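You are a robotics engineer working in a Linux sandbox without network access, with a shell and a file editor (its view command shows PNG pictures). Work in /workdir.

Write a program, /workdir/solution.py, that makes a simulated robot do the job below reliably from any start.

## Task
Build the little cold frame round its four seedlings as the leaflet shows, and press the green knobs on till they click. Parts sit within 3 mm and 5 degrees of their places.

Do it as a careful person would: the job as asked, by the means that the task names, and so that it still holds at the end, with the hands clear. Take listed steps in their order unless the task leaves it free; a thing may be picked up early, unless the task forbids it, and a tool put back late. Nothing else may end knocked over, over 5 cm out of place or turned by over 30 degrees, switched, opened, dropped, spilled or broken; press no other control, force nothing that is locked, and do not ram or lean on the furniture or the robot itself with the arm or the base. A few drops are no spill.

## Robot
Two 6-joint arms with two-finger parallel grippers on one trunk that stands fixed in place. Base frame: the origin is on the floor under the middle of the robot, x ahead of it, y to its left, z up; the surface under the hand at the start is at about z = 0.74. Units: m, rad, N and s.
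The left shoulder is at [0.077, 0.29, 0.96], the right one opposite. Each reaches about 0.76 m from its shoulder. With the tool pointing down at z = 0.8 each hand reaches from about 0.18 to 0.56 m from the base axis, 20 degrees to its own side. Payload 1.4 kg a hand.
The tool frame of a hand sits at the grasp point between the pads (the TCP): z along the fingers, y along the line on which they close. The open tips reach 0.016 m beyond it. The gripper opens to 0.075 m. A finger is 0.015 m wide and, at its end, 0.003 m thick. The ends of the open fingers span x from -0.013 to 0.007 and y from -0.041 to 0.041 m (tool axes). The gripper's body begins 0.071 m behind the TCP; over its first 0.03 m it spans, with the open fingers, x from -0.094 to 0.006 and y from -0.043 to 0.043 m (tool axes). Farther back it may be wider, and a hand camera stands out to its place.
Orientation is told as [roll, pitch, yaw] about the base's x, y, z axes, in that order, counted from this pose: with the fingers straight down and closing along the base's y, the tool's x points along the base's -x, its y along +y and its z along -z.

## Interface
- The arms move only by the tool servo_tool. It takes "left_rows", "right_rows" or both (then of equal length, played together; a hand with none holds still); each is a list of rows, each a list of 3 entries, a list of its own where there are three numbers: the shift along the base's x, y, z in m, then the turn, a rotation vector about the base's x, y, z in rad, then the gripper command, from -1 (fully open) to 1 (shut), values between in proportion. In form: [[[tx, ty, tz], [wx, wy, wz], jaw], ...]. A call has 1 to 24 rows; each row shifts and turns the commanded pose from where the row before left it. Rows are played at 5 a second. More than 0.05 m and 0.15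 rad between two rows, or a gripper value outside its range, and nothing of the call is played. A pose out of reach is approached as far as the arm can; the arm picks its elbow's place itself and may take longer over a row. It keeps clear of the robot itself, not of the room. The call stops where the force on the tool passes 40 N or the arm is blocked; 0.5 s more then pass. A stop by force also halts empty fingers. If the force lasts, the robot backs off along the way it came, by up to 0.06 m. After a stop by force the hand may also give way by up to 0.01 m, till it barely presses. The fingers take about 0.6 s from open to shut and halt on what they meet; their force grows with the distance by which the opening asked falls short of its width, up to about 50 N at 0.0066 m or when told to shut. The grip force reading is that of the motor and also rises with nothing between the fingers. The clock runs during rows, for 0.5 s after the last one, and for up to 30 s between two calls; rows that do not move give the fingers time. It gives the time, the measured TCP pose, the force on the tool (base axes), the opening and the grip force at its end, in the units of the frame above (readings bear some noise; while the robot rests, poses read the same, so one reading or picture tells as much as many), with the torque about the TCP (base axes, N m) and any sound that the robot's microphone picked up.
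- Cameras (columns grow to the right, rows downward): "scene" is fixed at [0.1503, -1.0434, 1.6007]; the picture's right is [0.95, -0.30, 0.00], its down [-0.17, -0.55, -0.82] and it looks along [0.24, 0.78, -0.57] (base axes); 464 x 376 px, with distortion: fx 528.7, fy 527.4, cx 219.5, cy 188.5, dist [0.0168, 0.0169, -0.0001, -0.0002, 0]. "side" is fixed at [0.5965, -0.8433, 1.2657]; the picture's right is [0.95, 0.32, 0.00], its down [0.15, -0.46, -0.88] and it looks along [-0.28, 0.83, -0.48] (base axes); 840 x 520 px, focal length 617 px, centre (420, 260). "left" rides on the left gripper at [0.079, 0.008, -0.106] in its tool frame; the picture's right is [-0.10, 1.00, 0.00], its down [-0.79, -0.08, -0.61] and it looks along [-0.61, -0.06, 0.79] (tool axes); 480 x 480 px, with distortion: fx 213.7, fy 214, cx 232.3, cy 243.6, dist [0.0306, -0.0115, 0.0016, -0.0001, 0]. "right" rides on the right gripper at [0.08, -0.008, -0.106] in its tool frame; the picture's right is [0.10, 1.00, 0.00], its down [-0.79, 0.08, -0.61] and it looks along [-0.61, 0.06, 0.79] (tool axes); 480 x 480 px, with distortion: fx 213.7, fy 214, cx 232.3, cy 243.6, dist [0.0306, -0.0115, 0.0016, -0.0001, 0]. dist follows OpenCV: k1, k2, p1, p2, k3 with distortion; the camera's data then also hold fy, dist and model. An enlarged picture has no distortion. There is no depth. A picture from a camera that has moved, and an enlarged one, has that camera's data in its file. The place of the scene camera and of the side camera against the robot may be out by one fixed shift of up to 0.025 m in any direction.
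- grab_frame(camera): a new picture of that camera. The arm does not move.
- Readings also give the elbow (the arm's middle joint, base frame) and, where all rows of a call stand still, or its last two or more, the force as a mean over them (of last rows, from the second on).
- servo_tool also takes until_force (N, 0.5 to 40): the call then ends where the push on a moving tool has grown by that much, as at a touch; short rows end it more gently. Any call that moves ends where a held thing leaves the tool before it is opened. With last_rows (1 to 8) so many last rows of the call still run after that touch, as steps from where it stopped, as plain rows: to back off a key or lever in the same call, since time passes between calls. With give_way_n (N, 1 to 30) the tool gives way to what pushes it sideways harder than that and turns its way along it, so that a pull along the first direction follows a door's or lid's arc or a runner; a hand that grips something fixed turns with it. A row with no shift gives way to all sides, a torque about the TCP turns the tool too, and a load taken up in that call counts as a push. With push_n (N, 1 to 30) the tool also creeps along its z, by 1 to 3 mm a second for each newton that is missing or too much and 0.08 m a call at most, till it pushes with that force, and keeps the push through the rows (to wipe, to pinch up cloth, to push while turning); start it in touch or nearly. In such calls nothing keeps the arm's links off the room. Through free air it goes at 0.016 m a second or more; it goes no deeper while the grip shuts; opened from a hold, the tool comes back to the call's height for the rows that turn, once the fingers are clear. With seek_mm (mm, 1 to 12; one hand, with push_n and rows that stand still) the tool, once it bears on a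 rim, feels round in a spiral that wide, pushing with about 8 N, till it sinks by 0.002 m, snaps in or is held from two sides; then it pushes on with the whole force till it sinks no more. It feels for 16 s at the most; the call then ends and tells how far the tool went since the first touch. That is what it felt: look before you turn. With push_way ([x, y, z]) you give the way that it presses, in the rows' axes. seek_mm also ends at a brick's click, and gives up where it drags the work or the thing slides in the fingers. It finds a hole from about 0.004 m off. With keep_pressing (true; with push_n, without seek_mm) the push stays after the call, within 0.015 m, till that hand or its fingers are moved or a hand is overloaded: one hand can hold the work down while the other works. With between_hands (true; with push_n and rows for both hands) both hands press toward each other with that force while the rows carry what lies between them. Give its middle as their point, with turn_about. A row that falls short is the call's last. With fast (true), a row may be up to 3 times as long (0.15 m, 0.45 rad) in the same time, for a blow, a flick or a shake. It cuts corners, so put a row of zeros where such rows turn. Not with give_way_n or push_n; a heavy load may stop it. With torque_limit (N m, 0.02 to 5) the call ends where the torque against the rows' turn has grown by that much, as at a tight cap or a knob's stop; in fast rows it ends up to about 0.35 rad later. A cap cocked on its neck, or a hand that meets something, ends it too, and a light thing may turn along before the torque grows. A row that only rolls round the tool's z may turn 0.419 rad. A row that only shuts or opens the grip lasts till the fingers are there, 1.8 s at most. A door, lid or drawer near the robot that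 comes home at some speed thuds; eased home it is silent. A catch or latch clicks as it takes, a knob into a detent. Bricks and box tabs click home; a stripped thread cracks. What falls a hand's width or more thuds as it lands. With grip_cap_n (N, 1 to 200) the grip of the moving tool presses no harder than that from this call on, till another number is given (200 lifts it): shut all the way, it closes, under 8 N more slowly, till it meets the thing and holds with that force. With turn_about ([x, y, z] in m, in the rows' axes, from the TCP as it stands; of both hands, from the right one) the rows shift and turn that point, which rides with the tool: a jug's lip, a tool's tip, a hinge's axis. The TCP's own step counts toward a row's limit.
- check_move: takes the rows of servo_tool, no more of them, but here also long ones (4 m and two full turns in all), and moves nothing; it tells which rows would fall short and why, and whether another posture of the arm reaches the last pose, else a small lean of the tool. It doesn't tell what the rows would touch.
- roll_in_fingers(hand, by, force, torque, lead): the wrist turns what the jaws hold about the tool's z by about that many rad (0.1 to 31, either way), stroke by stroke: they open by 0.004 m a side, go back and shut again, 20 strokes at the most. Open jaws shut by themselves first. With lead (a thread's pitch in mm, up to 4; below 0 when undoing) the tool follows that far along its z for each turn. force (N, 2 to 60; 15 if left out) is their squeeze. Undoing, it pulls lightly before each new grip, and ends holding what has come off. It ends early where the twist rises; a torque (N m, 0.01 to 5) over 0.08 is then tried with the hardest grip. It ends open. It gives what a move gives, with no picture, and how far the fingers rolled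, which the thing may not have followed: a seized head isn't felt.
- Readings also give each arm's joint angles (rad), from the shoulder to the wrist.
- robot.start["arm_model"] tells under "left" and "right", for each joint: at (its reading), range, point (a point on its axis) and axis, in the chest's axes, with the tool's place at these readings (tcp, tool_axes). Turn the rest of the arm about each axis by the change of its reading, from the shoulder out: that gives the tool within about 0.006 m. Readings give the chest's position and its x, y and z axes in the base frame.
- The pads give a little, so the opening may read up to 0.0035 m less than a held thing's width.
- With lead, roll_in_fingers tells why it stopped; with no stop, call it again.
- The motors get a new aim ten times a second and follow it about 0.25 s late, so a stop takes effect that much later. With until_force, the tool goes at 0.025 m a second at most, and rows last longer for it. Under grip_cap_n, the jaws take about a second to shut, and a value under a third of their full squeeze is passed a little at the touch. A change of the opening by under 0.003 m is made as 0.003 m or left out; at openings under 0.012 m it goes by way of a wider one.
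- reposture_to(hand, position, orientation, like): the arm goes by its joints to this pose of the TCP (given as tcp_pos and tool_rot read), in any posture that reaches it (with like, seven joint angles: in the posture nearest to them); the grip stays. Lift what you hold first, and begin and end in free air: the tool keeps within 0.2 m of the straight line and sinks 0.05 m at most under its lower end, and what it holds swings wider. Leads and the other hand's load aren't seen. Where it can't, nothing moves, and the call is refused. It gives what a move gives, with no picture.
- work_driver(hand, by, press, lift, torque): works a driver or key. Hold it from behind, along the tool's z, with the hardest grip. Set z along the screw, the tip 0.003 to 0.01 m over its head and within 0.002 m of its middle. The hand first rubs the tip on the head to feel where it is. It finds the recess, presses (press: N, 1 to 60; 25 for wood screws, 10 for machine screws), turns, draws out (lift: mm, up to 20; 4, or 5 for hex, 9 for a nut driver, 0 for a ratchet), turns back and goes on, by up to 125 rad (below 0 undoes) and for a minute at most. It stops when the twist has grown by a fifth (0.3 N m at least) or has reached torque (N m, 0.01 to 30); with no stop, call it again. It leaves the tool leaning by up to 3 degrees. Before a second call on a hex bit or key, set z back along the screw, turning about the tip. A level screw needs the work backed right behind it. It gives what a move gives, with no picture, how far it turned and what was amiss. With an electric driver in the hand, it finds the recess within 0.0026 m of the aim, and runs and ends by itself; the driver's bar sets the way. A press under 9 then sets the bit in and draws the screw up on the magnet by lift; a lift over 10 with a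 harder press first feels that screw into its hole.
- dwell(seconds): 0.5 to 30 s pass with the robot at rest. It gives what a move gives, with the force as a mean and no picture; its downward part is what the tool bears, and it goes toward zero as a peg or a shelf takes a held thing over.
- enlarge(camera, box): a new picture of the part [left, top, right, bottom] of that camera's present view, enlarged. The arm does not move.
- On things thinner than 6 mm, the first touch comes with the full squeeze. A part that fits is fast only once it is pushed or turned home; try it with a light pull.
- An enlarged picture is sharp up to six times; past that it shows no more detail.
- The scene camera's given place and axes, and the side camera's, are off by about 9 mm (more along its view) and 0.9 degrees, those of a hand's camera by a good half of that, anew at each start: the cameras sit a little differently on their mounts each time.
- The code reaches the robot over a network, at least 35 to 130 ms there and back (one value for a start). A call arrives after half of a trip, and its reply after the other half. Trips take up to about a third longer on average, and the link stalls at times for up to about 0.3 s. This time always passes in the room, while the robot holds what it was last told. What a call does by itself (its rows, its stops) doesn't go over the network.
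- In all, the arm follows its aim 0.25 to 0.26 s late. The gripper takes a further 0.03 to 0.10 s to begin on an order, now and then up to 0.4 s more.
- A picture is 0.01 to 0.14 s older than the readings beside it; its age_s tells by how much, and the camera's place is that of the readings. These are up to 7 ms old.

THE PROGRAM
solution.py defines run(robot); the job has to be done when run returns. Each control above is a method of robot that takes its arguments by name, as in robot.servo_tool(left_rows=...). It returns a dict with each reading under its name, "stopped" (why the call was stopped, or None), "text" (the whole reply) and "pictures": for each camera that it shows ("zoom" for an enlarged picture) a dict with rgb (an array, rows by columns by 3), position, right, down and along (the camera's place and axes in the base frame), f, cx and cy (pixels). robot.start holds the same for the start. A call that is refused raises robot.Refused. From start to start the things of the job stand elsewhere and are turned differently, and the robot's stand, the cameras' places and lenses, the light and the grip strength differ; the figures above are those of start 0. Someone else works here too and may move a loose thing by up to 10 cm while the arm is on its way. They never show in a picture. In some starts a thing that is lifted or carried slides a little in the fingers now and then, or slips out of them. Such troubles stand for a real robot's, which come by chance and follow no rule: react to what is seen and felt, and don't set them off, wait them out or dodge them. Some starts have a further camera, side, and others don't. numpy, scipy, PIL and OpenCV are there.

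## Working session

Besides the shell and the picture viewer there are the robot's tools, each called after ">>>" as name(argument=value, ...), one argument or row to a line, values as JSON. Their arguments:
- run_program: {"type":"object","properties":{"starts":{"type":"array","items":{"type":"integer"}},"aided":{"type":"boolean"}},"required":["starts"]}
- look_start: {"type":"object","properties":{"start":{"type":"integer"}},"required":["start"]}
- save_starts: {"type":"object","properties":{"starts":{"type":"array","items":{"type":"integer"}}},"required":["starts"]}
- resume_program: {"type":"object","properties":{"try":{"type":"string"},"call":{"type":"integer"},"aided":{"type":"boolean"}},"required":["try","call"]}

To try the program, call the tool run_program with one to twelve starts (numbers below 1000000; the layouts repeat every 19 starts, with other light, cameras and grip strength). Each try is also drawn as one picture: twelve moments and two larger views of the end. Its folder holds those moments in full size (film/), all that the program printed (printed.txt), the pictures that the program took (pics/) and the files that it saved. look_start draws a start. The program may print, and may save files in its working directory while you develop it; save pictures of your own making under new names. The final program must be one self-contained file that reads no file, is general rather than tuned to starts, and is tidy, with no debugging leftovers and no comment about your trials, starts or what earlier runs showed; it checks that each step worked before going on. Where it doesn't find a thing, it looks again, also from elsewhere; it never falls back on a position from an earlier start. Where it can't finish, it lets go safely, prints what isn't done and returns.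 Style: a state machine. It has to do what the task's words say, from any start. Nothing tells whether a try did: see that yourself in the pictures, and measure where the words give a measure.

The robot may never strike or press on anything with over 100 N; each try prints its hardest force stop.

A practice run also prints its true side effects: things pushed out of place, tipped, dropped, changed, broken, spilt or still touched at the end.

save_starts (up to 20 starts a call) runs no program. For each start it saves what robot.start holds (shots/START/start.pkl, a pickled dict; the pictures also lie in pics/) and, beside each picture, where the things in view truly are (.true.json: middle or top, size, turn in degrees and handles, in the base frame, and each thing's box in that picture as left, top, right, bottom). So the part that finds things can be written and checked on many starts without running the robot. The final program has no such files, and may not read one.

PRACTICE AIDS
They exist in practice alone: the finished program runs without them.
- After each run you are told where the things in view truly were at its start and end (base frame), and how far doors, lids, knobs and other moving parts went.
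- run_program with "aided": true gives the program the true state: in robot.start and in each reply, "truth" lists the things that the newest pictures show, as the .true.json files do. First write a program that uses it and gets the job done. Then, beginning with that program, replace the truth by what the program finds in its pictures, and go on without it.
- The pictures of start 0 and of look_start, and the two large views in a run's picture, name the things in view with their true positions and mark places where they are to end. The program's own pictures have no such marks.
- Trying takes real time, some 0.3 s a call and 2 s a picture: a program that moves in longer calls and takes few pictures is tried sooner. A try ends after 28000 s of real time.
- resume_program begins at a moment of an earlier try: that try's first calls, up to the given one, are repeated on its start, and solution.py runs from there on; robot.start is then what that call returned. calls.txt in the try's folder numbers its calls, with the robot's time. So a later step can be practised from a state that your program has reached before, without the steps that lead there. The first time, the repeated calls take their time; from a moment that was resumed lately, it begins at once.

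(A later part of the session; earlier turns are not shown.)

```bash
cd /workdir; cat src/c_vision.py
```

```text
from b_shapes import *

# ----------------------------------------------------------------------------
# Vision: a colour search finds things, an edge fit measures them.
# ----------------------------------------------------------------------------

WORK_AREA = (0.18, 0.84), (-0.6, 0.68)
CELL = 4 * MM


def camera_pose(picture):
    pose = shift(*picture['position'])
    pose[:3, :3] = Rotation.from_matrix(np.transpose([picture[k] for k in ('right', 'down', 'along')])).as_matrix()
    return pose


def project(picture, pose, points):
    """Pixels and depths of points in the world, for a camera at the pose."""
    seen = carry(inverse(pose), points)
    depth = np.maximum(seen[..., 2], 0.005)
    return seen[..., :2] / depth[..., None] * picture['f'] + (picture['cx'], picture['cy']), depth


def lookup(image, pixels):
    flat = pixels.reshape(len(pixels), -1, 2).astype(np.float32)
    values = cv2.remap(image, flat, None, cv2.INTER_LINEAR, borderMode=cv2.BORDER_REPLICATE)
    return values.reshape(pixels.shape[:-1] + image.shape[2:])


def ramp(values, low, high):
    return np.clip((values - low) / (high - low), 0, 1)


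class View(Node):
    """A picture, its camera's pose, and the part of it that the robot's solids (screens) leave clear."""

    def __init__(self, picture, mount, hand=None, screens=(), table_colour=None):
        super().__init__(mount, hand)
        self.picture, self.table_colour = picture, table_colour
        self.rgb = picture['rgb'].astype(np.float32)
        self.maps = None
        self.clear = np.zeros(self.rgb.shape[:2], np.float32)
        self.clear[3:-3, 3:-3] = 1
        for corners in screens:
            pixels, depth = self.project(corners)
            if depth.max() > 0.02:
                cv2.fillConvexPoly(self.clear, cv2.convexHull(pixels.astype(np.int32)), 0)
        self.clear = cv2.erode(self.clear, np.ones((5, 5), np.uint8))

    def project(self, points):
        return project(self.picture, self.pose, points)

    def colours(self):
        """Warmth, greenness and brightness."""
        red, green, blue = np.moveaxis(np.log(cv2.GaussianBlur(self.rgb, (0, 0), 0.9) + 6), 2, 0)
        return np.dstack([red - blue, green - (red + blue) / 2, (red + green + blue) / 3])

    def measure_table(self):
        pixels = self.project(grid(np.arange(0.25, 0.7, 0.01), np.arange(-0.45, 0.5, 0.01), [TABLE]))[0]
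        colours = lookup(self.colours(), pixels)[lookup(self.clear, pixels) > 0.5]
        wood = colours[colours[:, 0] > np.percentile(colours[:, 0], 70) - 0.15]
        self.table_colour = np.median(wood, 0)

    def colour_map(self, name):
        if self.maps is None:
            warm, green, light = np.moveaxis(self.colours() - self.table_colour.astype(np.float32), 2, 0)
            cold, plant = ramp(warm, -0.1, -0.3), ramp(green, 0.13, 0.25)
            self.maps = {'pale': cold * (1 - plant) * ramp(light, -0.8, -0.4), 'dark': ramp(light, -0.25, -0.6),
                         'pine': ramp(green, 0.02, 0.055) * ramp(warm, -0.3, -0.12) * ramp(light, -0.4, -0.1) * (1 - plant),
                         'knob': plant * ramp(warm, -0.2, -0.4), 'leaf': plant * ramp(warm, -0.4, -0.2)}
        return self.maps[name]


def search(shape, views, level=TABLE, count=4, rest=STANDING):
    """Poses of rest at which the shape's colour marks match the views, the best first, with their scores."""
    marks = [(name, weight, carry(rest, points).round(3)) for name, weight, points in shape.marks]
    pad = int(max(norm(points[:, :2]).max() for _, _, points in marks) / CELL) + 2
    xs, ys = [np.arange(low - pad * CELL, high + pad * CELL, CELL) for low, high in WORK_AREA]
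    plane = np.dstack([*np.meshgrid(xs, ys, indexing='ij'), np.zeros((len(xs), len(ys)))])
    layers = {}
    for name, z in {(name, z) for name, _, points in marks for z in points[:, 2]}:
        total, weight = 0.0, 1e-3
        for view in views:
            pixels, depth = view.project(plane + (0, 0, level + z))
            trust = lookup(view.clear, pixels) * (0.4 / np.maximum(depth, 0.2)).astype(np.float32)
            total, weight = total + trust * lookup(view.colour_map(name), pixels), weight + trust
        layers[name, z] = total / weight
    yaws = np.arange(0, (shape.symmetry or DEG) if rest is STANDING else 2 * np.pi, 6 * DEG)
    scores = np.zeros((len(yaws), len(xs) - 2 * pad, len(ys) - 2 * pad), np.float32)
    for score, yaw in zip(scores, yaws):
        for name, weight, points in marks:
            for (i, j), z in zip(np.round(carry(turn('z', yaw), points)[:, :2] / CELL).astype(int) + pad, points[:, 2]):
                score += layers[name, z][i:i + score.shape[0], j:j + score.shape[1]] * (weight / len(points))
    scores /= sum(weight for _, weight, _ in marks if weight > 0)
    found, apart = [], int(min(shape.radius, 0.04) / CELL) + 1
    for _ in range(count):
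        k, i, j = np.unravel_index(scores.argmax(), scores.shape)
        found.append((shift(xs[i + pad], ys[j + pad], level) @ turn('z', yaws[k]) @ rest, float(scores[k, i, j])))
        scores[:, max(i - apart, 0):i + apart, max(j - apart, 0):j + apart] = -1
    return found


def spread(x=0.0, y=0.0, z=0.0, roll=0.0, pitch=0.0, yaw=0.0, about=None):
    """How far a pose may be off (mm and degrees), along and about the axes of a frame in the thing."""
    sizes = np.array([x * MM, y * MM, z * MM, roll * DEG, pitch * DEG, yaw * DEG])
    axes, pivot = (np.eye(3), np.zeros(3)) if about is None else (about[:3, :3], about[:3, 3])
    columns = np.block([[axes, np.cross(pivot, axes.T).T], [np.zeros((3, 3)), axes]])
    return (columns * sizes)[:, sizes > 0]


def edges_toward(thing, eye):
    """The thing's edge samples that it doesn't hide from the eye itself."""
    eye = carry(inverse(thing.pose), eye[None])[0]
    edges = thing.shape.edges_from(eye)
    return edges[~thing.shape.opaque.hides(edges[:, :3], eye, -0.25 * MM)]


def visible_edges(thing, view, others):
    """The thing's edge samples that nothing hides in the view."""
    eye = view.pose[:3, 3]
    edges = edges_toward(thing, eye)
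    places = carry(thing.pose, edges[:, :3])
    shown = lookup(view.clear, view.project(places)[0]) > 0.5
    rays = unit(places - eye)
    for other in others:
        centre = other.middle() - eye
        near = shown & (norm(np.cross(rays, centre)) < other.shape.radius + 0.002)
        if other is not thing and near.any():
            shown[near] = ~other.hides(places[near] - 0.002 * rays[near], eye)
    return edges[shown]


class Probe:
    """The edges that a view shows across a thing's edge samples, and how a change of pose moves the samples."""

    def __init__(self, thing, view, edges):
        local = inverse(view.pose) @ thing.pose
        points, along = carry(local, edges[:, :3]), edges[:, 3:6] @ local[:3, :3].T
        depth, focal = np.maximum(points[:, 2:], 0.005), view.picture['f']
        flat = points[:, :2] / depth
        self.tangent = unit(along[:, :2] - flat * along[:, 2:])
        self.normal = self.tangent[:, ::-1] * (1, -1)
        self.pixels = flat * focal + (view.picture['cx'], view.picture['cy'])
        self.pull = np.hstack([self.normal, -(self.normal * flat).sum(1, keepdims=True)]) * focal / depth
        self.thing, self.view, self.points, self.tints = thing, view, points, edges[:, 6:]

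    def jacobian(self, node):
        local = inverse(node.pose) @ self.view.pose
        pull = self.pull @ local[:3, :3].T * (self.thing.rides_on(node) - self.view.rides_on(node))
        return np.hstack([pull, np.cross(carry(local, self.points), pull)])

    def scan(self, half):
        """Offsets (pixels) of the edges within half a width, and their strengths from 0 to 1."""
        offsets = np.arange(-half - 1, half + 1.01, 0.5)
        across = self.pixels[:, None] + offsets[:, None] * self.normal[:, None]
        profile = sum(lookup(self.view.rgb, across + k * self.tangent[:, None]) for k in (-1.5, -0.5, 0.5, 1.5)) / 4
        slope = profile[:, 2:] - profile[:, :-2]
        size = norm(slope) * (np.einsum('nkc,nc->nk', slope, self.tints) >= 0)
        size = cv2.GaussianBlur(size, (5, 1), 1.0)
        before, middle, after = size[:, :-2], size[:, 1:-1], size[:, 2:]
        peak = (middle > before) & (middle >= after)
        exact = offsets[2:-2] + peak * 0.25 * (before - after) / np.minimum(before - 2 * middle + after, -1e-6)
        contrast = middle / (profile[:, 2:-2].mean(2) + 40)
        return exact, peak * ramp(contrast, 0.015, 0.1)


def attract(jacobian, trust, offsets, strengths, start, steps, widths):
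    """Draws each of the trial steps toward the nearest edges. Gives the best one, and how well each sample lies on an edge."""
    rows, middle = np.arange(len(jacobian)), (offsets.shape[1] - 1) / 2
    pairs = (jacobian[:, :, None] * jacobian[:, None]).reshape(len(rows), -1)
    for width in widths:
        bell = np.exp(-0.5 * (np.arange(-int(6 * width), int(6 * width) + 1) / (2 * width)) ** 2)[None]
        pull, aim = [cv2.filter2D(table, -1, bell, borderType=cv2.BORDER_CONSTANT)
                     for table in (strengths.astype(float), strengths * offsets)]
        for _ in range(3):
            bins = np.round(2 * steps @ jacobian.T + middle).astype(int).clip(0, offsets.shape[1] - 1)
            support = pull[rows, bins].clip(1e-6, None)
            weights = support / (support + 0.3) * trust / (0.35 * width) ** 2
            normal = (weights @ pairs).reshape(len(steps), len(start), -1) + np.eye(len(start))
            slope = (weights * aim[rows, bins] / support) @ jacobian - start
            steps = np.linalg.solve(normal, slope[..., None])[..., 0]
    best = (support.clip(0, 1) @ trust - 0.08 * norm(steps + start) ** 2).argmax()
    return steps[best], support[best].clip(0, 1)


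def fit(freedoms, things, views, others=()):
    """Moves nodes within their freedoms till the things' edges match the views. Gives each thing's matching share."""
    owners = np.repeat(range(len(freedoms)), [freedom.shape[1] for freedom in freedoms.values()])
    amounts, random = np.zeros(len(owners)), np.random.default_rng(0)
    for boldness, count in ((1.0, 100), (0.2, 20), (0.0, 1)):
        seen = [(thing, view, visible_edges(thing, view, others)) for thing in things for view in views]
        probes = [Probe(*sighting) for sighting in seen if len(sighting[2]) >= 8]
        if not probes:
            return np.zeros(len(things))
        jacobian = np.block([[probe.jacobian(node) @ freedom for node, freedom in freedoms.items()] for probe in probes])
        sizes = np.array([len(probe.pixels) for probe in probes])
        doubt = min(boldness * np.percentile(norm(jacobian), 80), 25.0)
        offsets, strengths = [np.vstack(part) for part in zip(*[probe.scan(int(2.5 * doubt) + 4) for probe in probes])]
        trust, step = np.repeat(20 / np.maximum(sizes, 60), sizes), 0 * amounts
        widths = np.geomspace(max(doubt / 4, 1.0), 1.0 if boldness else 0.7, 3)
        for owner in range(len(freedoms) if boldness else 1):
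            steps = np.where(owners == owner, random.normal(0, 1.1 * boldness, (count, len(owners))), step)
            steps[0] = step
            step, support = attract(jacobian, trust, offsets, strengths, amounts, steps, widths)
        for owner, (node, freedom) in enumerate(freedoms.items()):
            node.offset = node.offset @ twist(freedom @ step[owners == owner])
        amounts += step
    sampled = np.repeat([things.index(probe.thing) for probe in probes], sizes)
    return np.bincount(sampled, support, len(things)) / np.bincount(sampled, None, len(things)).clip(40, None)


def best_fit(node, starts, freedoms, things, views, others, handicap=0.0):
    """Fits with the node at each of the offsets and keeps the best match. The first start has the handicap for it."""
    known, trials = {other: other.offset for other in [node, *freedoms]}, []
    for start in starts:
        for other, offset in {**known, node: start}.items():
            other.offset = offset
        shares = fit(freedoms, things, views, others)
        trials.append((shares[0] + shares[1:].max(initial=0) - handicap * bool(trials), shares, [other.offset for other in known]))
    _, shares, offsets = max(trials, key=lambda trial: trial[0])
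    for other, offset in zip(known, offsets):
        other.offset = offset
    return shares


def groove_signs(post, view, others):
    """For each side of the post: above 0 where the view shows a dark groove, below 0 where it shows none."""
    signs, eye = np.zeros(4), view.pose[:3, 3]
    for side, (spots, axis) in itertools.product(range(4), ((grid([11], [0], range(15, 90, 10)), 0),
                                                             (grid((8, 9, 10), [0], [POST_HEIGHT]), 2))):
        pose = post.pose @ turn('z', side * 90 * DEG)
        points = carry(pose, np.vstack([spots + (0, y, 0) for y in (0, -7, 7)]) * MM)
        rays, pixels = unit(eye - points), view.project(points)[0]
        shown = (rays @ pose[:3, axis] > 0.3) & (lookup(view.clear, pixels) > 0.5)
        for other in others:
            shown &= ~other.hides(points + 0.003 * rays, eye)
        shown = shown.reshape(3, -1).all(0)
        middle, *flanks = np.log(lookup(view.rgb, pixels).sum(1) + 10).reshape(3, -1)
        if shown.sum() > 1:
            signs[side] += np.clip(np.median((np.min(flanks, 0) - middle)[shown]) / 0.3 - 1, -1, 1)
    return signs
```

```bash
cd /workdir; cat src/e_bench.py
```

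```text
from d_arm import *

# ----------------------------------------------------------------------------
# The bench: both arms, the things on the table, and ways to look at them.
# ----------------------------------------------------------------------------

PARKED = np.array([-0.5, 0.0, 1.55, 1.4, np.pi / 2, -0.5])
UNSEEN = Thing('unseen', np.eye(4), shape=Shape([
    block((170, 900), 800, (740, 890)),
    np.vstack([block((520, 900), 800, [740] * 2), block((670, 900), 800, [1000] * 2)])], spacing=400))
FINGER_TIPS = np.array([[0.004, OPEN / 2, 0.012], [0.004, -OPEN / 2, 0.012]])
FOUND, CONFIRMED, CERTAIN = 0.3, 0.45, 0.7
MARKS = ('base', 'post', 'frame', 'knob', 'post rack', 'pane rack')
SLIDE_DOUBT = spread(2, 2, yaw=0.7)
HAND_DOUBT = spread(1.5, 1.5, 1.0, 0.3, 0.3, 0.3, about=shift(0.05, 0, -0.1))

# For each kind that stands on the table: how many there are, and the least score of a match.
STOCK = {'leaflet': (1, 0.6), 'frame': (1, 0.7), 'post rack': (1, 0.55), 'pane rack': (1, 0.5),
         'lid': (2, 0.72), 'pot': (4, 0.55), 'knob': (4, 0.3)}


def roll_doubt(thing):
    """How a fallen thing may lean otherwise."""
    sway = 7 if thing.kind == 'knob' else 0.7
    return spread(roll=sway, pitch=sway, about=shift(*thing.shape.centre))


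def holder_doubt(thing):
    """How a thing may stand otherwise in its holder, or on the table if it has none."""
    if thing.parent is None and thing.lies():
        return np.hstack([spread(4, 4, 0.7, yaw=5, about=inverse(thing.pose) @ shift(*thing.middle())), roll_doubt(thing)])
    if thing.parent is None:
        return spread(4, 4, 0.5, 0.2, 0.2, 3 * bool(thing.shape.symmetry))
    return spread(2.5, 0.4, 0.3, 2, 0.2, 0.4) if 'pane' in thing.kind else spread(0.7, 0.7, 0.4, 0.4, 0.4, 1.5)


def jumps(node, hand=None):
    """The node's offset, and others farther away than a fit reaches: across the table, or between a hand's pads."""
    steps = np.vstack([np.zeros(3), ring(0.01, 0, count=6), ring(0.02, 0, count=6)])
    plane = turn('z', heading((hand or node).pose)) @ turn('x', 90 * DEG * bool(hand))
    shifted = node.offset @ shift(*(carry(plane, steps) @ node.pose[:3, :3]).T)
    return [*shifted, *turn('y', np.array([-8, 8, -16, 16, -25, 25] if hand else []) * DEG) @ node.offset]


class Trouble(Exception):
    """A step did not work."""


class Bench:
    def __init__(self, robot):
        self.arms = [Arm(robot, 'left'), Arm(robot, 'right')]
        self.things = []
        self.base, self.table = None, None
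        self.grooves = collections.defaultdict(float)

    def all(self, kind):
        return [thing for thing in self.things if thing.kind == kind]

    def racks(self):
        return self.all('post rack') + self.all('pane rack')

    def missing(self):
        return [kind for kind, (count, _) in STOCK.items() if len(self.all(kind)) < count]

    def riders(self, node):
        return [thing for thing in self.things if thing.rides_on(node)]

    def other(self, arm):
        return self.arms[arm is self.arms[0]]

    def obstacles(self, arm):
        unseen = [] if self.all('leaflet') and len(self.racks()) == 2 else [UNSEEN]
        return [thing for thing in self.things if thing is not arm.held] + [STAND] + unseen + self.other(arm).parts()

    # Getting about.

    def travel(self, arm, joints):
        legs = arm.route(joints, self.obstacles(arm))
        if legs is None and self.park(self.other(arm)):
            legs = arm.route(joints, self.obstacles(arm))
        if legs is None:
            raise Trouble(f'the {arm.name} arm finds no clear way')
        stop = arm.swing(legs)
        if stop:
            raise Trouble(f'the {arm.name} arm was stopped on its way: {stop}')

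    def park(self, arm):
        """Takes the arm out of the way if it can. Tells whether it moved."""
        legs = abs(arm.joints - PARKED).max() > 0.15 and arm.route(PARKED, self.obstacles(arm))
        return bool(legs) and not arm.swing(legs)

    def make_way(self, arm, postures):
        if arm.room(postures, self.other(arm).parts(), table=False).min() < 0.03:
            self.park(self.other(arm))

    def tour(self, arm, postures):
        """Takes the arm to each of the postures, always to the nearest one next."""
        left = list(postures)
        while left:
            self.travel(arm, left.pop(int(np.argmin(norm(np.array(left) - arm.joints)))))
            yield

    # Looking.

    def look(self, arm, points=None, margin=12):
        """A view from the arm's camera, enlarged to the points."""
        parts = arm.parts()[:3] + self.other(arm).parts()
        screens = [carry(part.pose, solid) for part in parts for solid in part.shape.solids[:2 if part is parts[2] else None]]
        view = View(arm.snap(points, margin), arm.mount, arm.hand, screens, arm.table_colour)
        if points is None and arm.table_colour is None:
            view.measure_table()
            arm.table_colour = view.table_colour
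        return view

    def first_clear(self, arm, postures, costs, points=None):
        """The cheapest of the postures in which the arm has room, and from which the other arm leaves the points in view."""
        order = np.argsort(costs)[:np.isfinite(costs).sum()]
        screens = [] if points is None else self.other(arm).parts()[2:]
        for first in range(0, min(len(order), 1500), 20):
            batch = order[first:first + 20]
            for k in batch[arm.room(postures[batch], self.obstacles(arm)) > 0.025]:
                eye = arm.cameras(postures[k])[:3, 3]
                if sum(screen.hides(points, eye).mean() for screen in screens) < 0.15:
                    return k
        raise Trouble(f'the {arm.name} arm finds no place to look from')

    def cover(self, arm, points, count):
        """Postures that together show the points from near by, each from several places."""
        postures = arm.postures[arm.frames(arm.postures)[3][:, 2, 3] > 0.98]
        shown, distance = arm.in_sight(postures, points)
        eyes, chosen = arm.cameras(postures)[:, :3, 3], []
        steepness = (eyes[:, 2:] - points[:, 2]) / distance
        worth, need = shown * ramp(distance, 0.8, 0.5) * ramp(steepness, 0.45, 0.8), np.ones(len(points))
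        for _ in range(count):
            fresh = np.all([norm(eyes - eyes[k]) > 0.1 for k in chosen], axis=0)
            chosen.append(self.first_clear(arm, postures, -(worth @ need) * fresh))
            need *= 1 - 0.6 * worth[chosen[-1]]
        return postures[chosen]

    def watch(self, arm, points, elevation=50 * DEG, away=0.0):
        """Takes the arm to where it sees the points well, and at least so far away from where it looks from now.

        A part in the other hand is watched obliquely to that hand's own view, and past its fingers.
        """
        postures, other = np.vstack([arm.joints, arm.postures]), self.other(arm)
        shown, distance = arm.in_sight(postures, points)
        eyes = arm.cameras(postures)[:, :3, 3]
        sights = unit(eyes - points.mean(0))
        costs = 20 * (1 - shown.mean(1)) + distance.mean(1).clip(0.22, None) / 0.08 + 0.3 * norm(postures - arm.joints)
        costs += ((np.arcsin(sights[:, 2]) - elevation) / (15 * DEG)) ** 2 + 8 * (norm(eyes - eyes[0]) < away)
        costs[0] -= 1.0
        if other.held:
            own_sight = other.cameras(other.joints)[:2, 3] - points.mean(0)[:2]
            costs += 10 * (abs(unit(sights[:, :2]) @ unit(own_sight)) - 0.4) ** 2
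            hidden, fingers = np.ones(len(costs)), other.parts()[:2]
            for k in np.argsort(costs)[:300]:
                eye = eyes[k] + other.held.middle() - points.mean(0)
                places = carry(other.held.pose, edges_toward(other.held, eye)[:, :3])
                hidden[k] = sum(finger.hides(places, eye).mean() for finger in fingers)
            costs += 10 * hidden
        best = self.first_clear(arm, postures, costs, points)
        if best:
            self.travel(arm, postures[best])

    def nearer_arm(self, point):
        return self.arms[int(point[1] < 0)]

    def match(self, views, thing, freedom, holder, sure=0.0):
        """Fits the thing, and the holder with what is fixed to it, to the views. Gives the two matching shares.

        Where a share is less than sure, it tries farther around.
        """
        marks = [other for other in self.things if holder and other.rides_on(holder) and other is not thing and other.kind in MARKS]
        hand = thing.parent if thing.parent is not holder else None
        freedoms = {holder: SLIDE_DOUBT} if holder else {}
        freedoms.update({view.parent: HAND_DOUBT for view in views if marks or not hand})
        task = {**freedoms, thing: freedom}, [thing] + marks, views, self.things
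        known, holder_known = thing.offset, holder and holder.offset
        shares = fit(*task)
        if min(shares[0], max(shares[1:], default=1)) < sure:
            node = thing if hand else holder or thing
            shares = best_fit(node, jumps(node, hand), *task, max(0.04, CONFIRMED - shares[0]))
        share, holder_share = shares[0], max(shares[1:], default=0)
        if holder and max(share, holder_share) < FOUND:
            holder.offset = holder_known
        if share < FOUND:
            thing.offset = known
        elif thing.kind == 'post' and not hand and self.face_post(thing, views):
            raise Trouble('the grooves of a post face another way than they seemed to')
        return share, holder_share

    # Calibration.

    def sight_fingers(self, arm):
        """Where the tips of the open fingers are in the camera's frame, or None."""
        arm.grip(OPEN)
        picture = arm.snap(carry(arm.hand.pose, block((-10, 7), 42, (-15, 16)) * MM), 20)
        fingers = [Thing('finger', pose, arm.hand, FINGER_EDGES) for pose in finger_poses(OPEN)]
        for depth in (0, 10, -10, 20, -20):
            view = View(picture, arm.mount @ shift(z=depth * MM), arm.hand)
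            for size in (1.0, 0.3):
                shares = fit({view: size * spread(4, 4, 4, 0.5, 0.5, 0.5)}, fingers, [view])
            if shares.min() > 0.55:
                return carry(inverse(view.offset), FINGER_TIPS)
        return None

    def sight_base(self, view):
        """The base's pose as a view from an arm that is not yet calibrated has it, or None."""
        found = search(SHAPES['base'], [view], level=TABLE + BOARD * MM, count=1)[0][0]
        for yaw in (0, 90, 12, -12, 45, -45):
            base = Thing('base', found @ turn('z', yaw * DEG))
            ray = unit((inverse(base.pose) @ view.pose)[:3, 3])
            if fit({base: np.c_[spread(8, 8, 8, 3, 3, 4), np.r_[0.03 * ray, 0, 0, 0]]}, [base], [view]) > 0.75:
                fit({base: spread(5, 5, 5, 2, 2, 2)}, [base], [view])
                return base.pose
        return None

    def varied_postures(self, arm, count):
        """Postures that show the whole base and differ as much as they can."""
        shown, distance = arm.in_sight(arm.postures, self.base.corners())
        steep = arm.cameras(arm.postures)[:, 2, 3] - TABLE > 0.55 * distance.mean(1)
        postures = arm.postures[shown.all(1) & steep & (distance.mean(1) < 0.5)]
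        apart, chosen = norm(postures - postures.mean(0)), []
        for _ in range(count):
            chosen.append(postures[self.first_clear(arm, postures, -apart)])
            apart = np.min([norm((postures - joints) * (2, 2, 2, 2, 2, 0.7)) for joints in chosen], axis=0)
        return chosen

    def calibrate(self, sightings, tips):
        """Finds the arms' errors and the base's place. Gives the misfit of each sighting.

        sightings: (arm, read joints, the base in the camera); tips: for each arm, its finger tips in the camera.
        """
        def unpack(values):
            errors = dict(zip(self.arms, values[3:].reshape(2, -1) * ERROR_SIZES))
            return shift(*values[:2], TABLE + BOARD * MM) @ turn('z', values[2]), errors

        def misfits(values):
            base, errors = unpack(values)
            poses = [arm.tool_at(joints, errors[arm]) @ arm.mount_at(errors[arm]) @ seen for arm, joints, seen in sightings]
            of_base = untwist(inverse(base) @ np.array(poses)) / ([0.8 * MM] * 3 + [0.15 * DEG] * 3)
            of_tips = [(carry(arm.mount_at(errors[arm]), seen) - FINGER_TIPS) / (0.2 * MM) for arm, seen in tips.items()]
            return np.r_[of_base.ravel(), np.ravel(of_tips), values[3:]]

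        start = np.r_[self.base.pose[:2, 3], heading(self.base.pose), np.ravel([arm.errors / ERROR_SIZES for arm in self.arms])]
        solution = least_squares(misfits, start, loss='soft_l1', f_scale=2.5, x_scale='jac')
        self.base.offset, errors = unpack(solution.x)
        for arm in self.arms:
            arm.errors = errors[arm]
            arm.renew_hand()
        return norm(solution.fun[:6 * len(sightings)].reshape(-1, 6))

    # Finding things.

    def spot(self, kind, views):
        """Adds the things of the kind that the views show and that are missing from the known ones."""
        count, least = STOCK[kind]
        for pose, score in search(SHAPES[kind], views, count=count + 2):
            known = self.all(kind)
            if score > least and len(known) < count and all(norm((pose - thing.pose)[:2, 3]) > 0.025 for thing in known):
                thing = Thing(kind, pose)
                fit({thing: spread(6, 6, yaw=4 * bool(thing.shape.symmetry))}, [thing], views, self.things)
                self.things.append(thing)
                if 'rack' in kind:
                    self.fill_rack(thing)

    def face_post(self, post, views):
        """Turns the post so that its grooves are where the views so far show them. Gives the quarter turns."""
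        signs = self.grooves[post] + sum(groove_signs(post, view, self.things) for view in views)
        quarters = int(np.argmax(signs + np.roll(signs, -1)))
        post.offset = post.offset @ turn('z', quarters * 90 * DEG)
        self.grooves[post] = np.roll(signs, -quarters)
        return quarters

    def faces_known(self, post):
        return (self.grooves[post][:2] - self.grooves[post][2:]).min() > 0.8

    def find_again(self, holder, views):
        """Moves the base or a rack to where the views show it."""
        known = holder.offset
        found = [pose @ turn('z', np.pi * (pose[:2, 0] @ known[:2, 0] < 0)) for pose, _ in search(holder.shape, views, known[2, 3], 3)]
        best_fit(holder, [known] + found, {holder: spread(6, 6, yaw=4)}, [holder], views, self.things, 0.1)

    def outline_table(self):
        """The table reaches at least as far as the things that stand on it."""
        corners = np.vstack([thing.corners() for thing in self.things])
        self.table = ConvexHull(corners[corners[:, 2] < TABLE + 5 * MM, :2]).equations

    def on_table(self, poses):
        return (poses[..., :2, 3] @ self.table[:, :2].T + self.table[:, 2]).max(-1) < -0.015

    def examine(self, thing):
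        """Finds out from near by how a part stands or lies. Gives its matching share."""
        arm, views = self.nearer_arm(thing.middle()), []
        points = thing.middle() + block(*[thing.shape.radius] * 2, 0.02)
        for elevation, away in ((80, 0.0), (45, 0.12)):
            self.watch(arm, points, elevation * DEG, away)
            views.append(self.look(arm, points, 25))
        if thing.parent:
            return self.match(views, thing, holder_doubt(thing), thing.parent, CERTAIN)[0]
        starts = [turn('z', yaw) @ rest for rest in RESTS[thing.kind]
                  for yaw in ([heading(thing.pose)] if rest is STANDING else np.arange(16) * np.pi / 8)]
        thing.parent = Node(shift(*thing.middle()[:2], TABLE))
        freedoms = {thing.parent: spread(6, 6, 0.7, yaw=8), thing: roll_doubt(thing), **{view.parent: HAND_DOUBT for view in views}}
        share = best_fit(thing, starts, freedoms, [thing], views, self.things)[0]
        thing.ride(None)
        if not thing.lies():
            thing.offset = upright(thing.pose, TABLE)
        if thing.kind == 'post':
            self.grooves.pop(thing, None)
            self.face_post(thing, views)
        return share

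    def seek(self, thing, views):
        """Looks for a lost part where it last was, and all over the table, standing or lying. Tells whether it is found."""
        others = [other for other in self.things if other is not thing]

        def has_room(guess):
            apart = [norm(guess.middle() - other.middle()) for other in others if other.kind == thing.kind]
            return min(apart, default=1) > 0.015 and clearance([guess], others, table=False)[0] > -4 * MM

        guesses = [Thing(thing.kind, pose) for rest in RESTS.get(thing.kind, [])
                   for pose, score in search(thing.shape, views, count=10, rest=rest) if score > FOUND]
        guesses = [Thing(thing.kind, thing.offset, thing.parent), *filter(has_room, guesses)]
        shares = [fit({guess: holder_doubt(guess)}, [guess], views, others)[0] for guess in guesses]
        last, tried = (thing.offset, thing.parent), []
        for k in np.argsort(shares)[::-1]:
            if len(tried) < 4 and all(norm(guesses[k].middle() - middle) > 0.015 for middle in tried):
                thing.offset, thing.parent = guesses[k].offset, guesses[k].parent
                tried.append(thing.middle())
                if self.examine(thing) > CONFIRMED and (thing.parent or has_room(thing)):
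                    return True
        thing.offset, thing.parent = last
        return False

    def fill_rack(self, rack):
        if rack.kind == 'post rack':
            self.things += [Thing('post', shift(0, y * MM, BOARD * MM), rack) for y in POST_HOLES]
        else:
            self.things += [Thing('long pane' if y > 0 else 'short pane', shift(0, y * MM, SLOT_FLOOR * MM), rack) for y in PANE_SLOTS]

    def check_rack(self, rack):
        """Measures a rack and its parts from near by, from further places where a view leaves doubts."""
        parts = [thing for thing in self.riders(rack) if thing is not rack]
        posts = [part for part in parts if part.kind == 'post']
        points = np.vstack([part.corners() for part in parts + [rack]])
        arm = self.nearer_arm(points.mean(0))
        for elevation in (60, 80, 45):
            self.watch(arm, points[::max(1, len(points) // 30)], elevation * DEG)
            views = [self.look(arm, points, 30)]
            for size in (2.0, 0.5):
                shares = list(fit({rack: size * spread(4, 4, 0.5, yaw=2)}, [rack], views, self.things))
            shares += [fit({part: holder_doubt(part)}, [part], views, self.things)[0] for part in parts]
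            for post in posts:
                self.face_post(post, views)
            if min(shares) > FOUND and all(map(self.faces_known, posts)):
                return
```

```bash
cd /workdir; cat src/d_arm.py
```

```text
from c_vision import *

# ----------------------------------------------------------------------------
# The arms: kinematics, solids and motion.
# ----------------------------------------------------------------------------

UPPER_ARM, FOREARM, WRIST, ELBOW_BEND = 0.264, 0.2522, 0.0739, 0.2402
FINGER_TIP = shift(0.044, 0, 0.1664)
LOWER = np.array([-2.583, -1.536, 0.035, -1.536, 0.035, -2.059])
UPPER = np.array([3.019, 2.059, 3.054, 1.536, 3.107, 2.059])
DOWN = turn('y', np.pi)
SHOULDER = shift(z=0.96)
OPEN = 0.075
STIFFNESS = np.array([300, 330, 400, 23, 23, 15])

FINGER_SECTIONS = [((-8, 7), 3, 16), ((-23, 8), 5, -2), ((-40, 10), 8, -20), ((-58, 11), 14, -35),
                   ((-92, 13), 18, -49), ((-92, 13), 18, -62)]
FINGER = Shape([np.vstack([grid(x, (0, y), [z]) for x, y, z in pair]) for pair in zip(FINGER_SECTIONS, FINGER_SECTIONS[1:])], spacing=7)
FINGER_EDGES = Shape([block(1, 1, (-61, -60))],
                     [line((5.95, 2.88, 13), (5.9, 5.6, -2), ANY, 1), line((3, 0, 14.2), (-4, 0, 14.2), ANY, 1),
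                      line((-7.14, 0, 12), (-17.8, 0, 0), ANY, 1), line((4.55, 1.2, 16), (4.55, 1.9, 16), ANY, 0.15)])
PALM = Shape([block((-94, 12), 48, (-95, -53)), drum((-190, 31), (-95, 31), x=-44), block((-14, 70), 12, (-112, -100)),
              carry(shift(79, 0, -106) @ turn('y', -0.66), block(12, 20, 12))], spacing=14)
HAND_CORNERS = np.vstack(FINGER.solids + PALM.solids)
HAND_CORNERS = HAND_CORNERS[ConvexHull(HAND_CORNERS).vertices]
LINKS = [Shape([block(40, 40, (-40, 300))], spacing=40), Shape([block(42, 36, (-30, 280))], spacing=25),
         Shape([block((-92, 36), 36, (-30, 108))], spacing=20)]


def chain(side, joints):
    """Poses of the upper arm, the forearm, the wrist and the tool. The side is 1 on the right and -1 on the left."""
    q = np.moveaxis(joints, -1, 0)
    upper = shift(0.06, -0.3 * side) @ SHOULDER @ turn('z', side * q[0]) @ shift(0.02) @ turn('y', q[1])
    fore = upper @ shift(z=UPPER_ARM) @ turn('y', q[2] - ELBOW_BEND)
    wrist = fore @ shift(z=FOREARM) @ turn('y', q[3] + ELBOW_BEND)
    return upper, fore, wrist, wrist @ shift(z=WRIST) @ turn('x', side * (q[4] - np.pi / 2)) @ turn('z', side * q[5]) @ FINGER_TIP


def solve(side, tool):
    """Joint angles for a pose of the tool, and by how much the arm could stretch farther."""
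    hand = inverse(shift(0.06, -0.3 * side) @ SHOULDER) @ tool @ inverse(FINGER_TIP)
    swing = np.arctan2(hand[..., 1, 3], hand[..., 0, 3])
    hand = turn('z', -swing) @ hand
    sway, pitch = -np.arcsin(hand[..., 1, 2].clip(-1, 1)), np.arctan2(hand[..., 0, 2], hand[..., 2, 2]) % (2 * np.pi)
    roll = heading(turn('x', -sway) @ turn('y', -pitch) @ hand)
    out, up = hand[..., 0, 3] - 0.02 - WRIST * np.sin(pitch), hand[..., 2, 3] - WRIST * np.cos(pitch)
    span = np.hypot(out, up)
    elbow = np.arccos(((span ** 2 - UPPER_ARM ** 2 - FOREARM ** 2) / (2 * UPPER_ARM * FOREARM)).clip(-1, 1))
    lift = np.arctan2(out, up) - np.arctan2(FOREARM * np.sin(elbow), UPPER_ARM + FOREARM * np.cos(elbow))
    joints = [side * swing, lift, elbow + ELBOW_BEND, pitch - lift - elbow - ELBOW_BEND, side * sway + np.pi / 2, side * roll]
    return np.stack(joints, -1), UPPER_ARM + FOREARM - span


def hand_pose(point, bearing, tilt):
    """The tool at the point, leaning from the vertical so that the fingers point toward the bearing."""
    return shift(*np.moveaxis(np.asarray(point), -1, 0)) @ turn('z', bearing) @ turn('y', -tilt) @ DOWN


def finger_poses(opening):
    return shift(y=opening / 2), shift(y=-opening / 2) @ np.diag([1.0, -1.0, 1.0, 1.0])


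STAND = Thing('stand', np.eye(4), shape=Shape([block((-170, 167), 440, (810, 862)), block((-75, 0), 40, (860, 1600)),
                                               block((10, 110), (250, 350), (860, 1000)),
                                               block((10, 110), (-350, -250), (860, 1000))], spacing=200))

# What the readings leave out: joint offsets, the joints' give under the hand's weight, the seat of the
# camera, and the seat of the arm.
OFFSETS, GIVE, CAMERA_SEAT, ARM_SEAT = slice(0, 6), slice(6, 10), slice(10, 16), slice(16, 21)
ERROR_SIZES = np.array([0.02, 0.02, 0.02, 0.035, 0.025, 0.035] + [0.02] * 4 + [0.004, 0.004, 0.009] + [0.008] * 3
                       + [0.005, 0.003, 0.01, 0.01, 0.01])


def levers(side, joints):
    """How far the hand's weight hangs out from each of the four joints that bear it."""
    upper, fore, wrist, tool = chain(side, joints)
    weight = (tool @ shift(-0.04, 0, -0.1))[..., :3, 3]
    pivots = [(upper, 1), (fore, 1), (wrist, 1), (wrist @ shift(z=WRIST), 0)]
    return np.stack([np.cross(pose[..., :3, axis], weight - pose[..., :3, 3])[..., 2] * (-1 if axis else -side)
                     for pose, axis in pivots], -1)


class Arm:
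    """One arm. Joints and poses are the true ones, as far as the calibration knows, unless named as read.

    The hand is a node at the tool, made anew after each move; views and the held thing ride on it.
    """

    def __init__(self, robot, name):
        self.robot, self.name, self.side = robot, name, 1 if name == 'right' else -1
        self.reading, self.errors = robot.start, np.zeros(len(ERROR_SIZES))
        self.lens = {key: robot.start['pictures'][name][key] for key in ('f', 'cx', 'cy')}
        self.size = robot.start['pictures'][name]['rgb'].shape[0]
        self.given_mount = inverse(chain(self.side, self.read_joints())[3]) @ camera_pose(robot.start['pictures'][name])
        self.opening, self.table_colour, self.held, self.heard = self.read('width'), None, None, ''
        self.postures = self.sample_postures()
        self.renew_hand()

    def read(self, key):
        return self.reading[f'{self.name}_{key}']

    def read_joints(self):
        return np.delete(self.read('joint angles'), 2)

    def bend(self, joints, errors):
        sag = levers(self.side, joints) * errors[GIVE]
        return errors[OFFSETS] + np.insert(sag, [0, 4], 0, axis=-1)

    @staticmethod
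    def seat(errors):
        return SHOULDER @ twist([*errors[ARM_SEAT], 0]) @ inverse(SHOULDER)

    def tool_at(self, read_joints, errors):
        return self.seat(errors) @ chain(self.side, read_joints + self.bend(read_joints, errors))[3]

    def mount_at(self, errors):
        return self.given_mount @ twist(errors[CAMERA_SEAT])

    @property
    def joints(self):
        return self.read_joints() + self.bend(self.read_joints(), self.errors)

    @property
    def mount(self):
        return self.mount_at(self.errors)

    def renew_hand(self):
        self.hand = Node(self.frames(self.joints)[3])
        if self.held:
            self.held.parent = self.hand

    def frames(self, joints):
        return [self.seat(self.errors) @ pose for pose in chain(self.side, joints)]

    def as_read(self, joints):
        return joints - self.bend(joints - self.errors[OFFSETS], self.errors)

    def slack(self, joints):
        """The least angle left to a joint's stop or to the stretched elbow."""
        aim = self.as_read(joints)
        return np.minimum(np.minimum(aim - LOWER, UPPER - aim).min(-1), (aim[..., 2] - ELBOW_BEND) / 2 - 0.05)

    def posture(self, tool):
        """Joints for a pose of the tool, and their slack, which is below 0 where the pose is out of reach."""
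        joints, spare = solve(self.side, inverse(self.seat(self.errors)) @ tool)
        return joints, np.where(spare > 0, self.slack(joints), spare - 0.1)

    def sample_postures(self):
        """A stock of postures over the table to choose viewpoints from."""
        draw = np.random.default_rng(0).uniform((-1.2, 0.18, 0.83, -2.1, -0.3, -0.6), (1.4, 0.6, 1.16, 2.1, 0.9, 0.6), (40000, 6))
        swing, radius, height, bearing, tilt, sway = draw.T
        swing = swing * self.side
        points = np.stack([0.06 + radius * np.cos(swing), radius * np.sin(swing) - 0.3 * self.side, height], 1)
        joints, slack = self.posture(hand_pose(points, swing + bearing, tilt) @ turn('x', sway))
        return joints[(slack > 0.12) & (points[:, 0] > 0.22) & (abs(points[:, 1]) < 0.5)]

    def cameras(self, postures):
        return self.frames(postures)[3] @ self.mount

    def in_sight(self, postures, points):
        """For each posture and point: whether the camera has it clear of the fingers, and how far away it is."""
        cameras = self.cameras(postures)
        pixels = project(self.lens, cameras, points)[0] / self.size
        limit = np.clip(0.42 + 0.9 * (abs(pixels[..., 0] - 0.5) - 0.15), 0.42, 0.6)
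        shown = (abs(pixels[..., 0] - 0.5) < 0.46) & (pixels[..., 1] > 0.04) & (pixels[..., 1] < limit)
        return shown, norm(points - cameras[:, None, :3, 3])

    def parts(self, joints=None, opening=None):
        """The fingers, the palm and the links, as things."""
        *links, tool = self.frames(self.joints if joints is None else joints)
        fingers = finger_poses(max(self.read('width'), self.opening) if opening is None else opening)
        return ([Thing('finger', tool @ pose, shape=FINGER) for pose in fingers] + [Thing('palm', tool, shape=PALM)]
                + [Thing('link', pose, shape=shape) for pose, shape in zip(links, LINKS)])

    def servo(self, rows, **options):
        try:
            self.reading = self.robot.servo_tool(**{f'{self.name}_rows': rows}, **options)
        except self.robot.Refused as refusal:
            return str(refusal)
        self.heard += str(self.reading.get('heard') or '')
        self.renew_hand()
        return self.reading['stopped']

    def play(self, steps, speed=1.0, **options):
        """Plays steps of the commanded pose. Tells why the arm stopped, if it did."""
        jaw = float(np.clip(1 - 2 * self.opening / OPEN, -1, 1))
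        rows = []
        for step in steps:
            count = int(max(norm(step[:3]) / 0.049, norm(step[3:]) / 0.147) / speed) + 1
            rows += [[(step[:3] / count).tolist(), (step[3:] / count).tolist(), jaw]] * count
        for first in range(0, len(rows), 24):
            stop = self.servo(rows[first:first + 24], **options)
            if stop:
                return stop
        return None

    def steps_through(self, postures):
        poses = chain(self.side, self.as_read(np.vstack([self.joints, postures])))[3]
        return step_between(poses[:-1], poses[1:])

    def swing(self, legs):
        """Straight moves of the joints from posture to posture, with a short rest between them."""
        stations, postures = [self.joints, *legs], []
        for start, end in zip(stations, stations[1:]):
            path = np.linspace(start, end, 200)
            steps = self.steps_through(path)[1:]
            rows = np.cumsum(np.maximum(norm(steps[:, :3]) / 0.044, norm(steps[:, 3:]) / 0.132))
            cuts = np.searchsorted(rows, np.linspace(0, rows[-1], int(rows[-1]) + 2)[1:-1])
            postures += [*path[cuts + 1], end, end]
        return self.play(self.steps_through(postures[:-1]))

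    def glide(self, steps, **options):
        """Straight moves of the hand; each step counts from where it is now."""
        return self.play(self.steps_through(self.posture(stepped(self.frames(self.joints)[3], steps))[0]), 0.6, **options)

    def bring(self, tool, **options):
        """Takes the hand to a pose near by, sideways before downward, and nudges it till the readings show it there."""
        step = step_between(self.hand.pose, tool)
        goal = stepped(self.frames(self.joints)[3], step)
        stop = self.glide([step * (1, 1, 0, 1, 1, 1), step] if step[2] < -0.01 else [step], **options)
        for _ in range(3):
            step = step_between(self.hand.pose, goal)
            if stop or norm(step * (1, 1, 0.3, 0.06, 0.06, 0.06)) < 0.7 * MM:
                break
            stop = self.glide([step * (0.7, 0.7, 0.4, 0.7, 0.7, 0.7)], **options)
        return stop

    def rise(self, height, **options):
        return self.glide([[0, 0, height, 0, 0, 0]], **options)

    def load(self):
        return self.read('wrist_force')[2]

    def bear(self, force, anchor):
        """Presses straight down with about this force and keeps the hand over the anchor pose.

        Each joint is led by as much as it will give; else the soft wrist would swerve and drag the work along.
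        """
        tool = self.frames(self.joints)[3]
        lifts = (self.frames(self.joints + 1e-4 * np.eye(6))[3][:, 2, 3] - tool[2, 3]) / 1e-4
        lead = np.clip(self.load() - force, -6, 12) * lifts / STIFFNESS
        over = stepped(tool, step_between(tool, anchor) * (0.6, 0.6, 0, 0.6, 0.6, 0.6))
        return self.play([*self.steps_through([self.posture(over)[0] + lead]), *np.zeros((2, 6))], 0.15)

    def snap(self, points, margin):
        """A picture without distortion from the hand's camera, enlarged to the points and a margin in pixels."""
        low, high = np.zeros(2), np.full(2, float(self.size))
        if points is not None:
            pixels = project(self.lens, self.hand.pose @ self.mount, points)[0].clip(0, self.size)
            half = np.clip(np.ptp(pixels, axis=0).max() / 2 + margin, 50, self.size / 2)
            middle = np.clip((pixels.min(0) + pixels.max(0)) / 2, half, self.size - half)
            low, high = middle - half, middle + half
        return self.robot.enlarge(camera=self.name, box=[int(v) for v in (*low, *high)])['pictures']['zoom']

    def grip(self, opening, **options):
        self.opening = opening
        self.play(np.zeros((1, 6)), **options)

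    def room(self, joints, obstacles, table=True):
        """How far the hand, the wrist, the forearm and the held thing keep from the obstacles."""
        parts = self.parts(joints)
        if self.held:
            parts.append(Thing(self.held.kind, parts[2].pose @ self.held.offset))
        return clearance(parts[:3] + parts[4:], obstacles, table)

    def route(self, goal, obstacles, margin=0.015):
        """The shortest chain of straight joint moves to the goal that keeps clear, or None."""
        ends, weights = np.stack([self.joints, goal]), np.array([3, 3, 2, 1.3, 1, 0.7])
        tight = self.room(ends, obstacles)

        def clear(path):
            away = norm(self.frames(path)[3][:, None, :3, 3] - self.frames(ends)[3][:, :3, 3])
            needed = np.minimum((tight - 0.002 + 0.15 * away).min(1), margin)
            level = self.held is None or lean(self.frames(path)[3] @ self.held.offset) < max(25 * DEG, lean(self.held.pose) + 0.1)
            return (self.room(path, obstacles) >= needed) & level

        def passable(start, end):
            count = int(norm((end - start) * weights) / 0.1) + 3
            path = np.linspace(start, end, count)
            return all(clear(path[k::4]).all() for k in (2, 0, 1, 3) if k < count)

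        if passable(*ends):
            return [goal]
        random = np.random.default_rng(0)
        for scatter in (0.06, 0.15, 0.3):
            blend = random.uniform(-0.3, 1.3, (150, 1)).clip(0, 1)
            nodes = ends[0] + blend * (ends[1] - ends[0]) + random.normal(0, scatter, (150, 6)) / weights * 2
            nodes[:, 1:3] -= random.uniform(0, 0.25 + scatter, (150, 2)) * (1, 0.5)
            nodes = nodes[self.slack(nodes) > 0.02]
            nodes = np.vstack([ends, nodes[clear(nodes)][:60]])
            lengths, checked = norm((nodes[:, None] - nodes) * weights) + 0.5, {(0, 1): False}
            lengths[0, 1] = np.inf
            while len(checked) < 150:
                before = dijkstra(lengths, indices=0, return_predecessors=True)[1]
                order = [1]
                while order[0] > 0:
                    order.insert(0, before[order[0]])
                if order[0] < 0:
                    break
                for leg in zip(order, order[1:]):
                    if leg not in checked:
                        checked[leg] = passable(*nodes[list(leg)])
                    if not checked[leg]:
                        lengths[leg] = np.inf
                        break
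                else:
                    return list(nodes[order[1:]])
        return None
```

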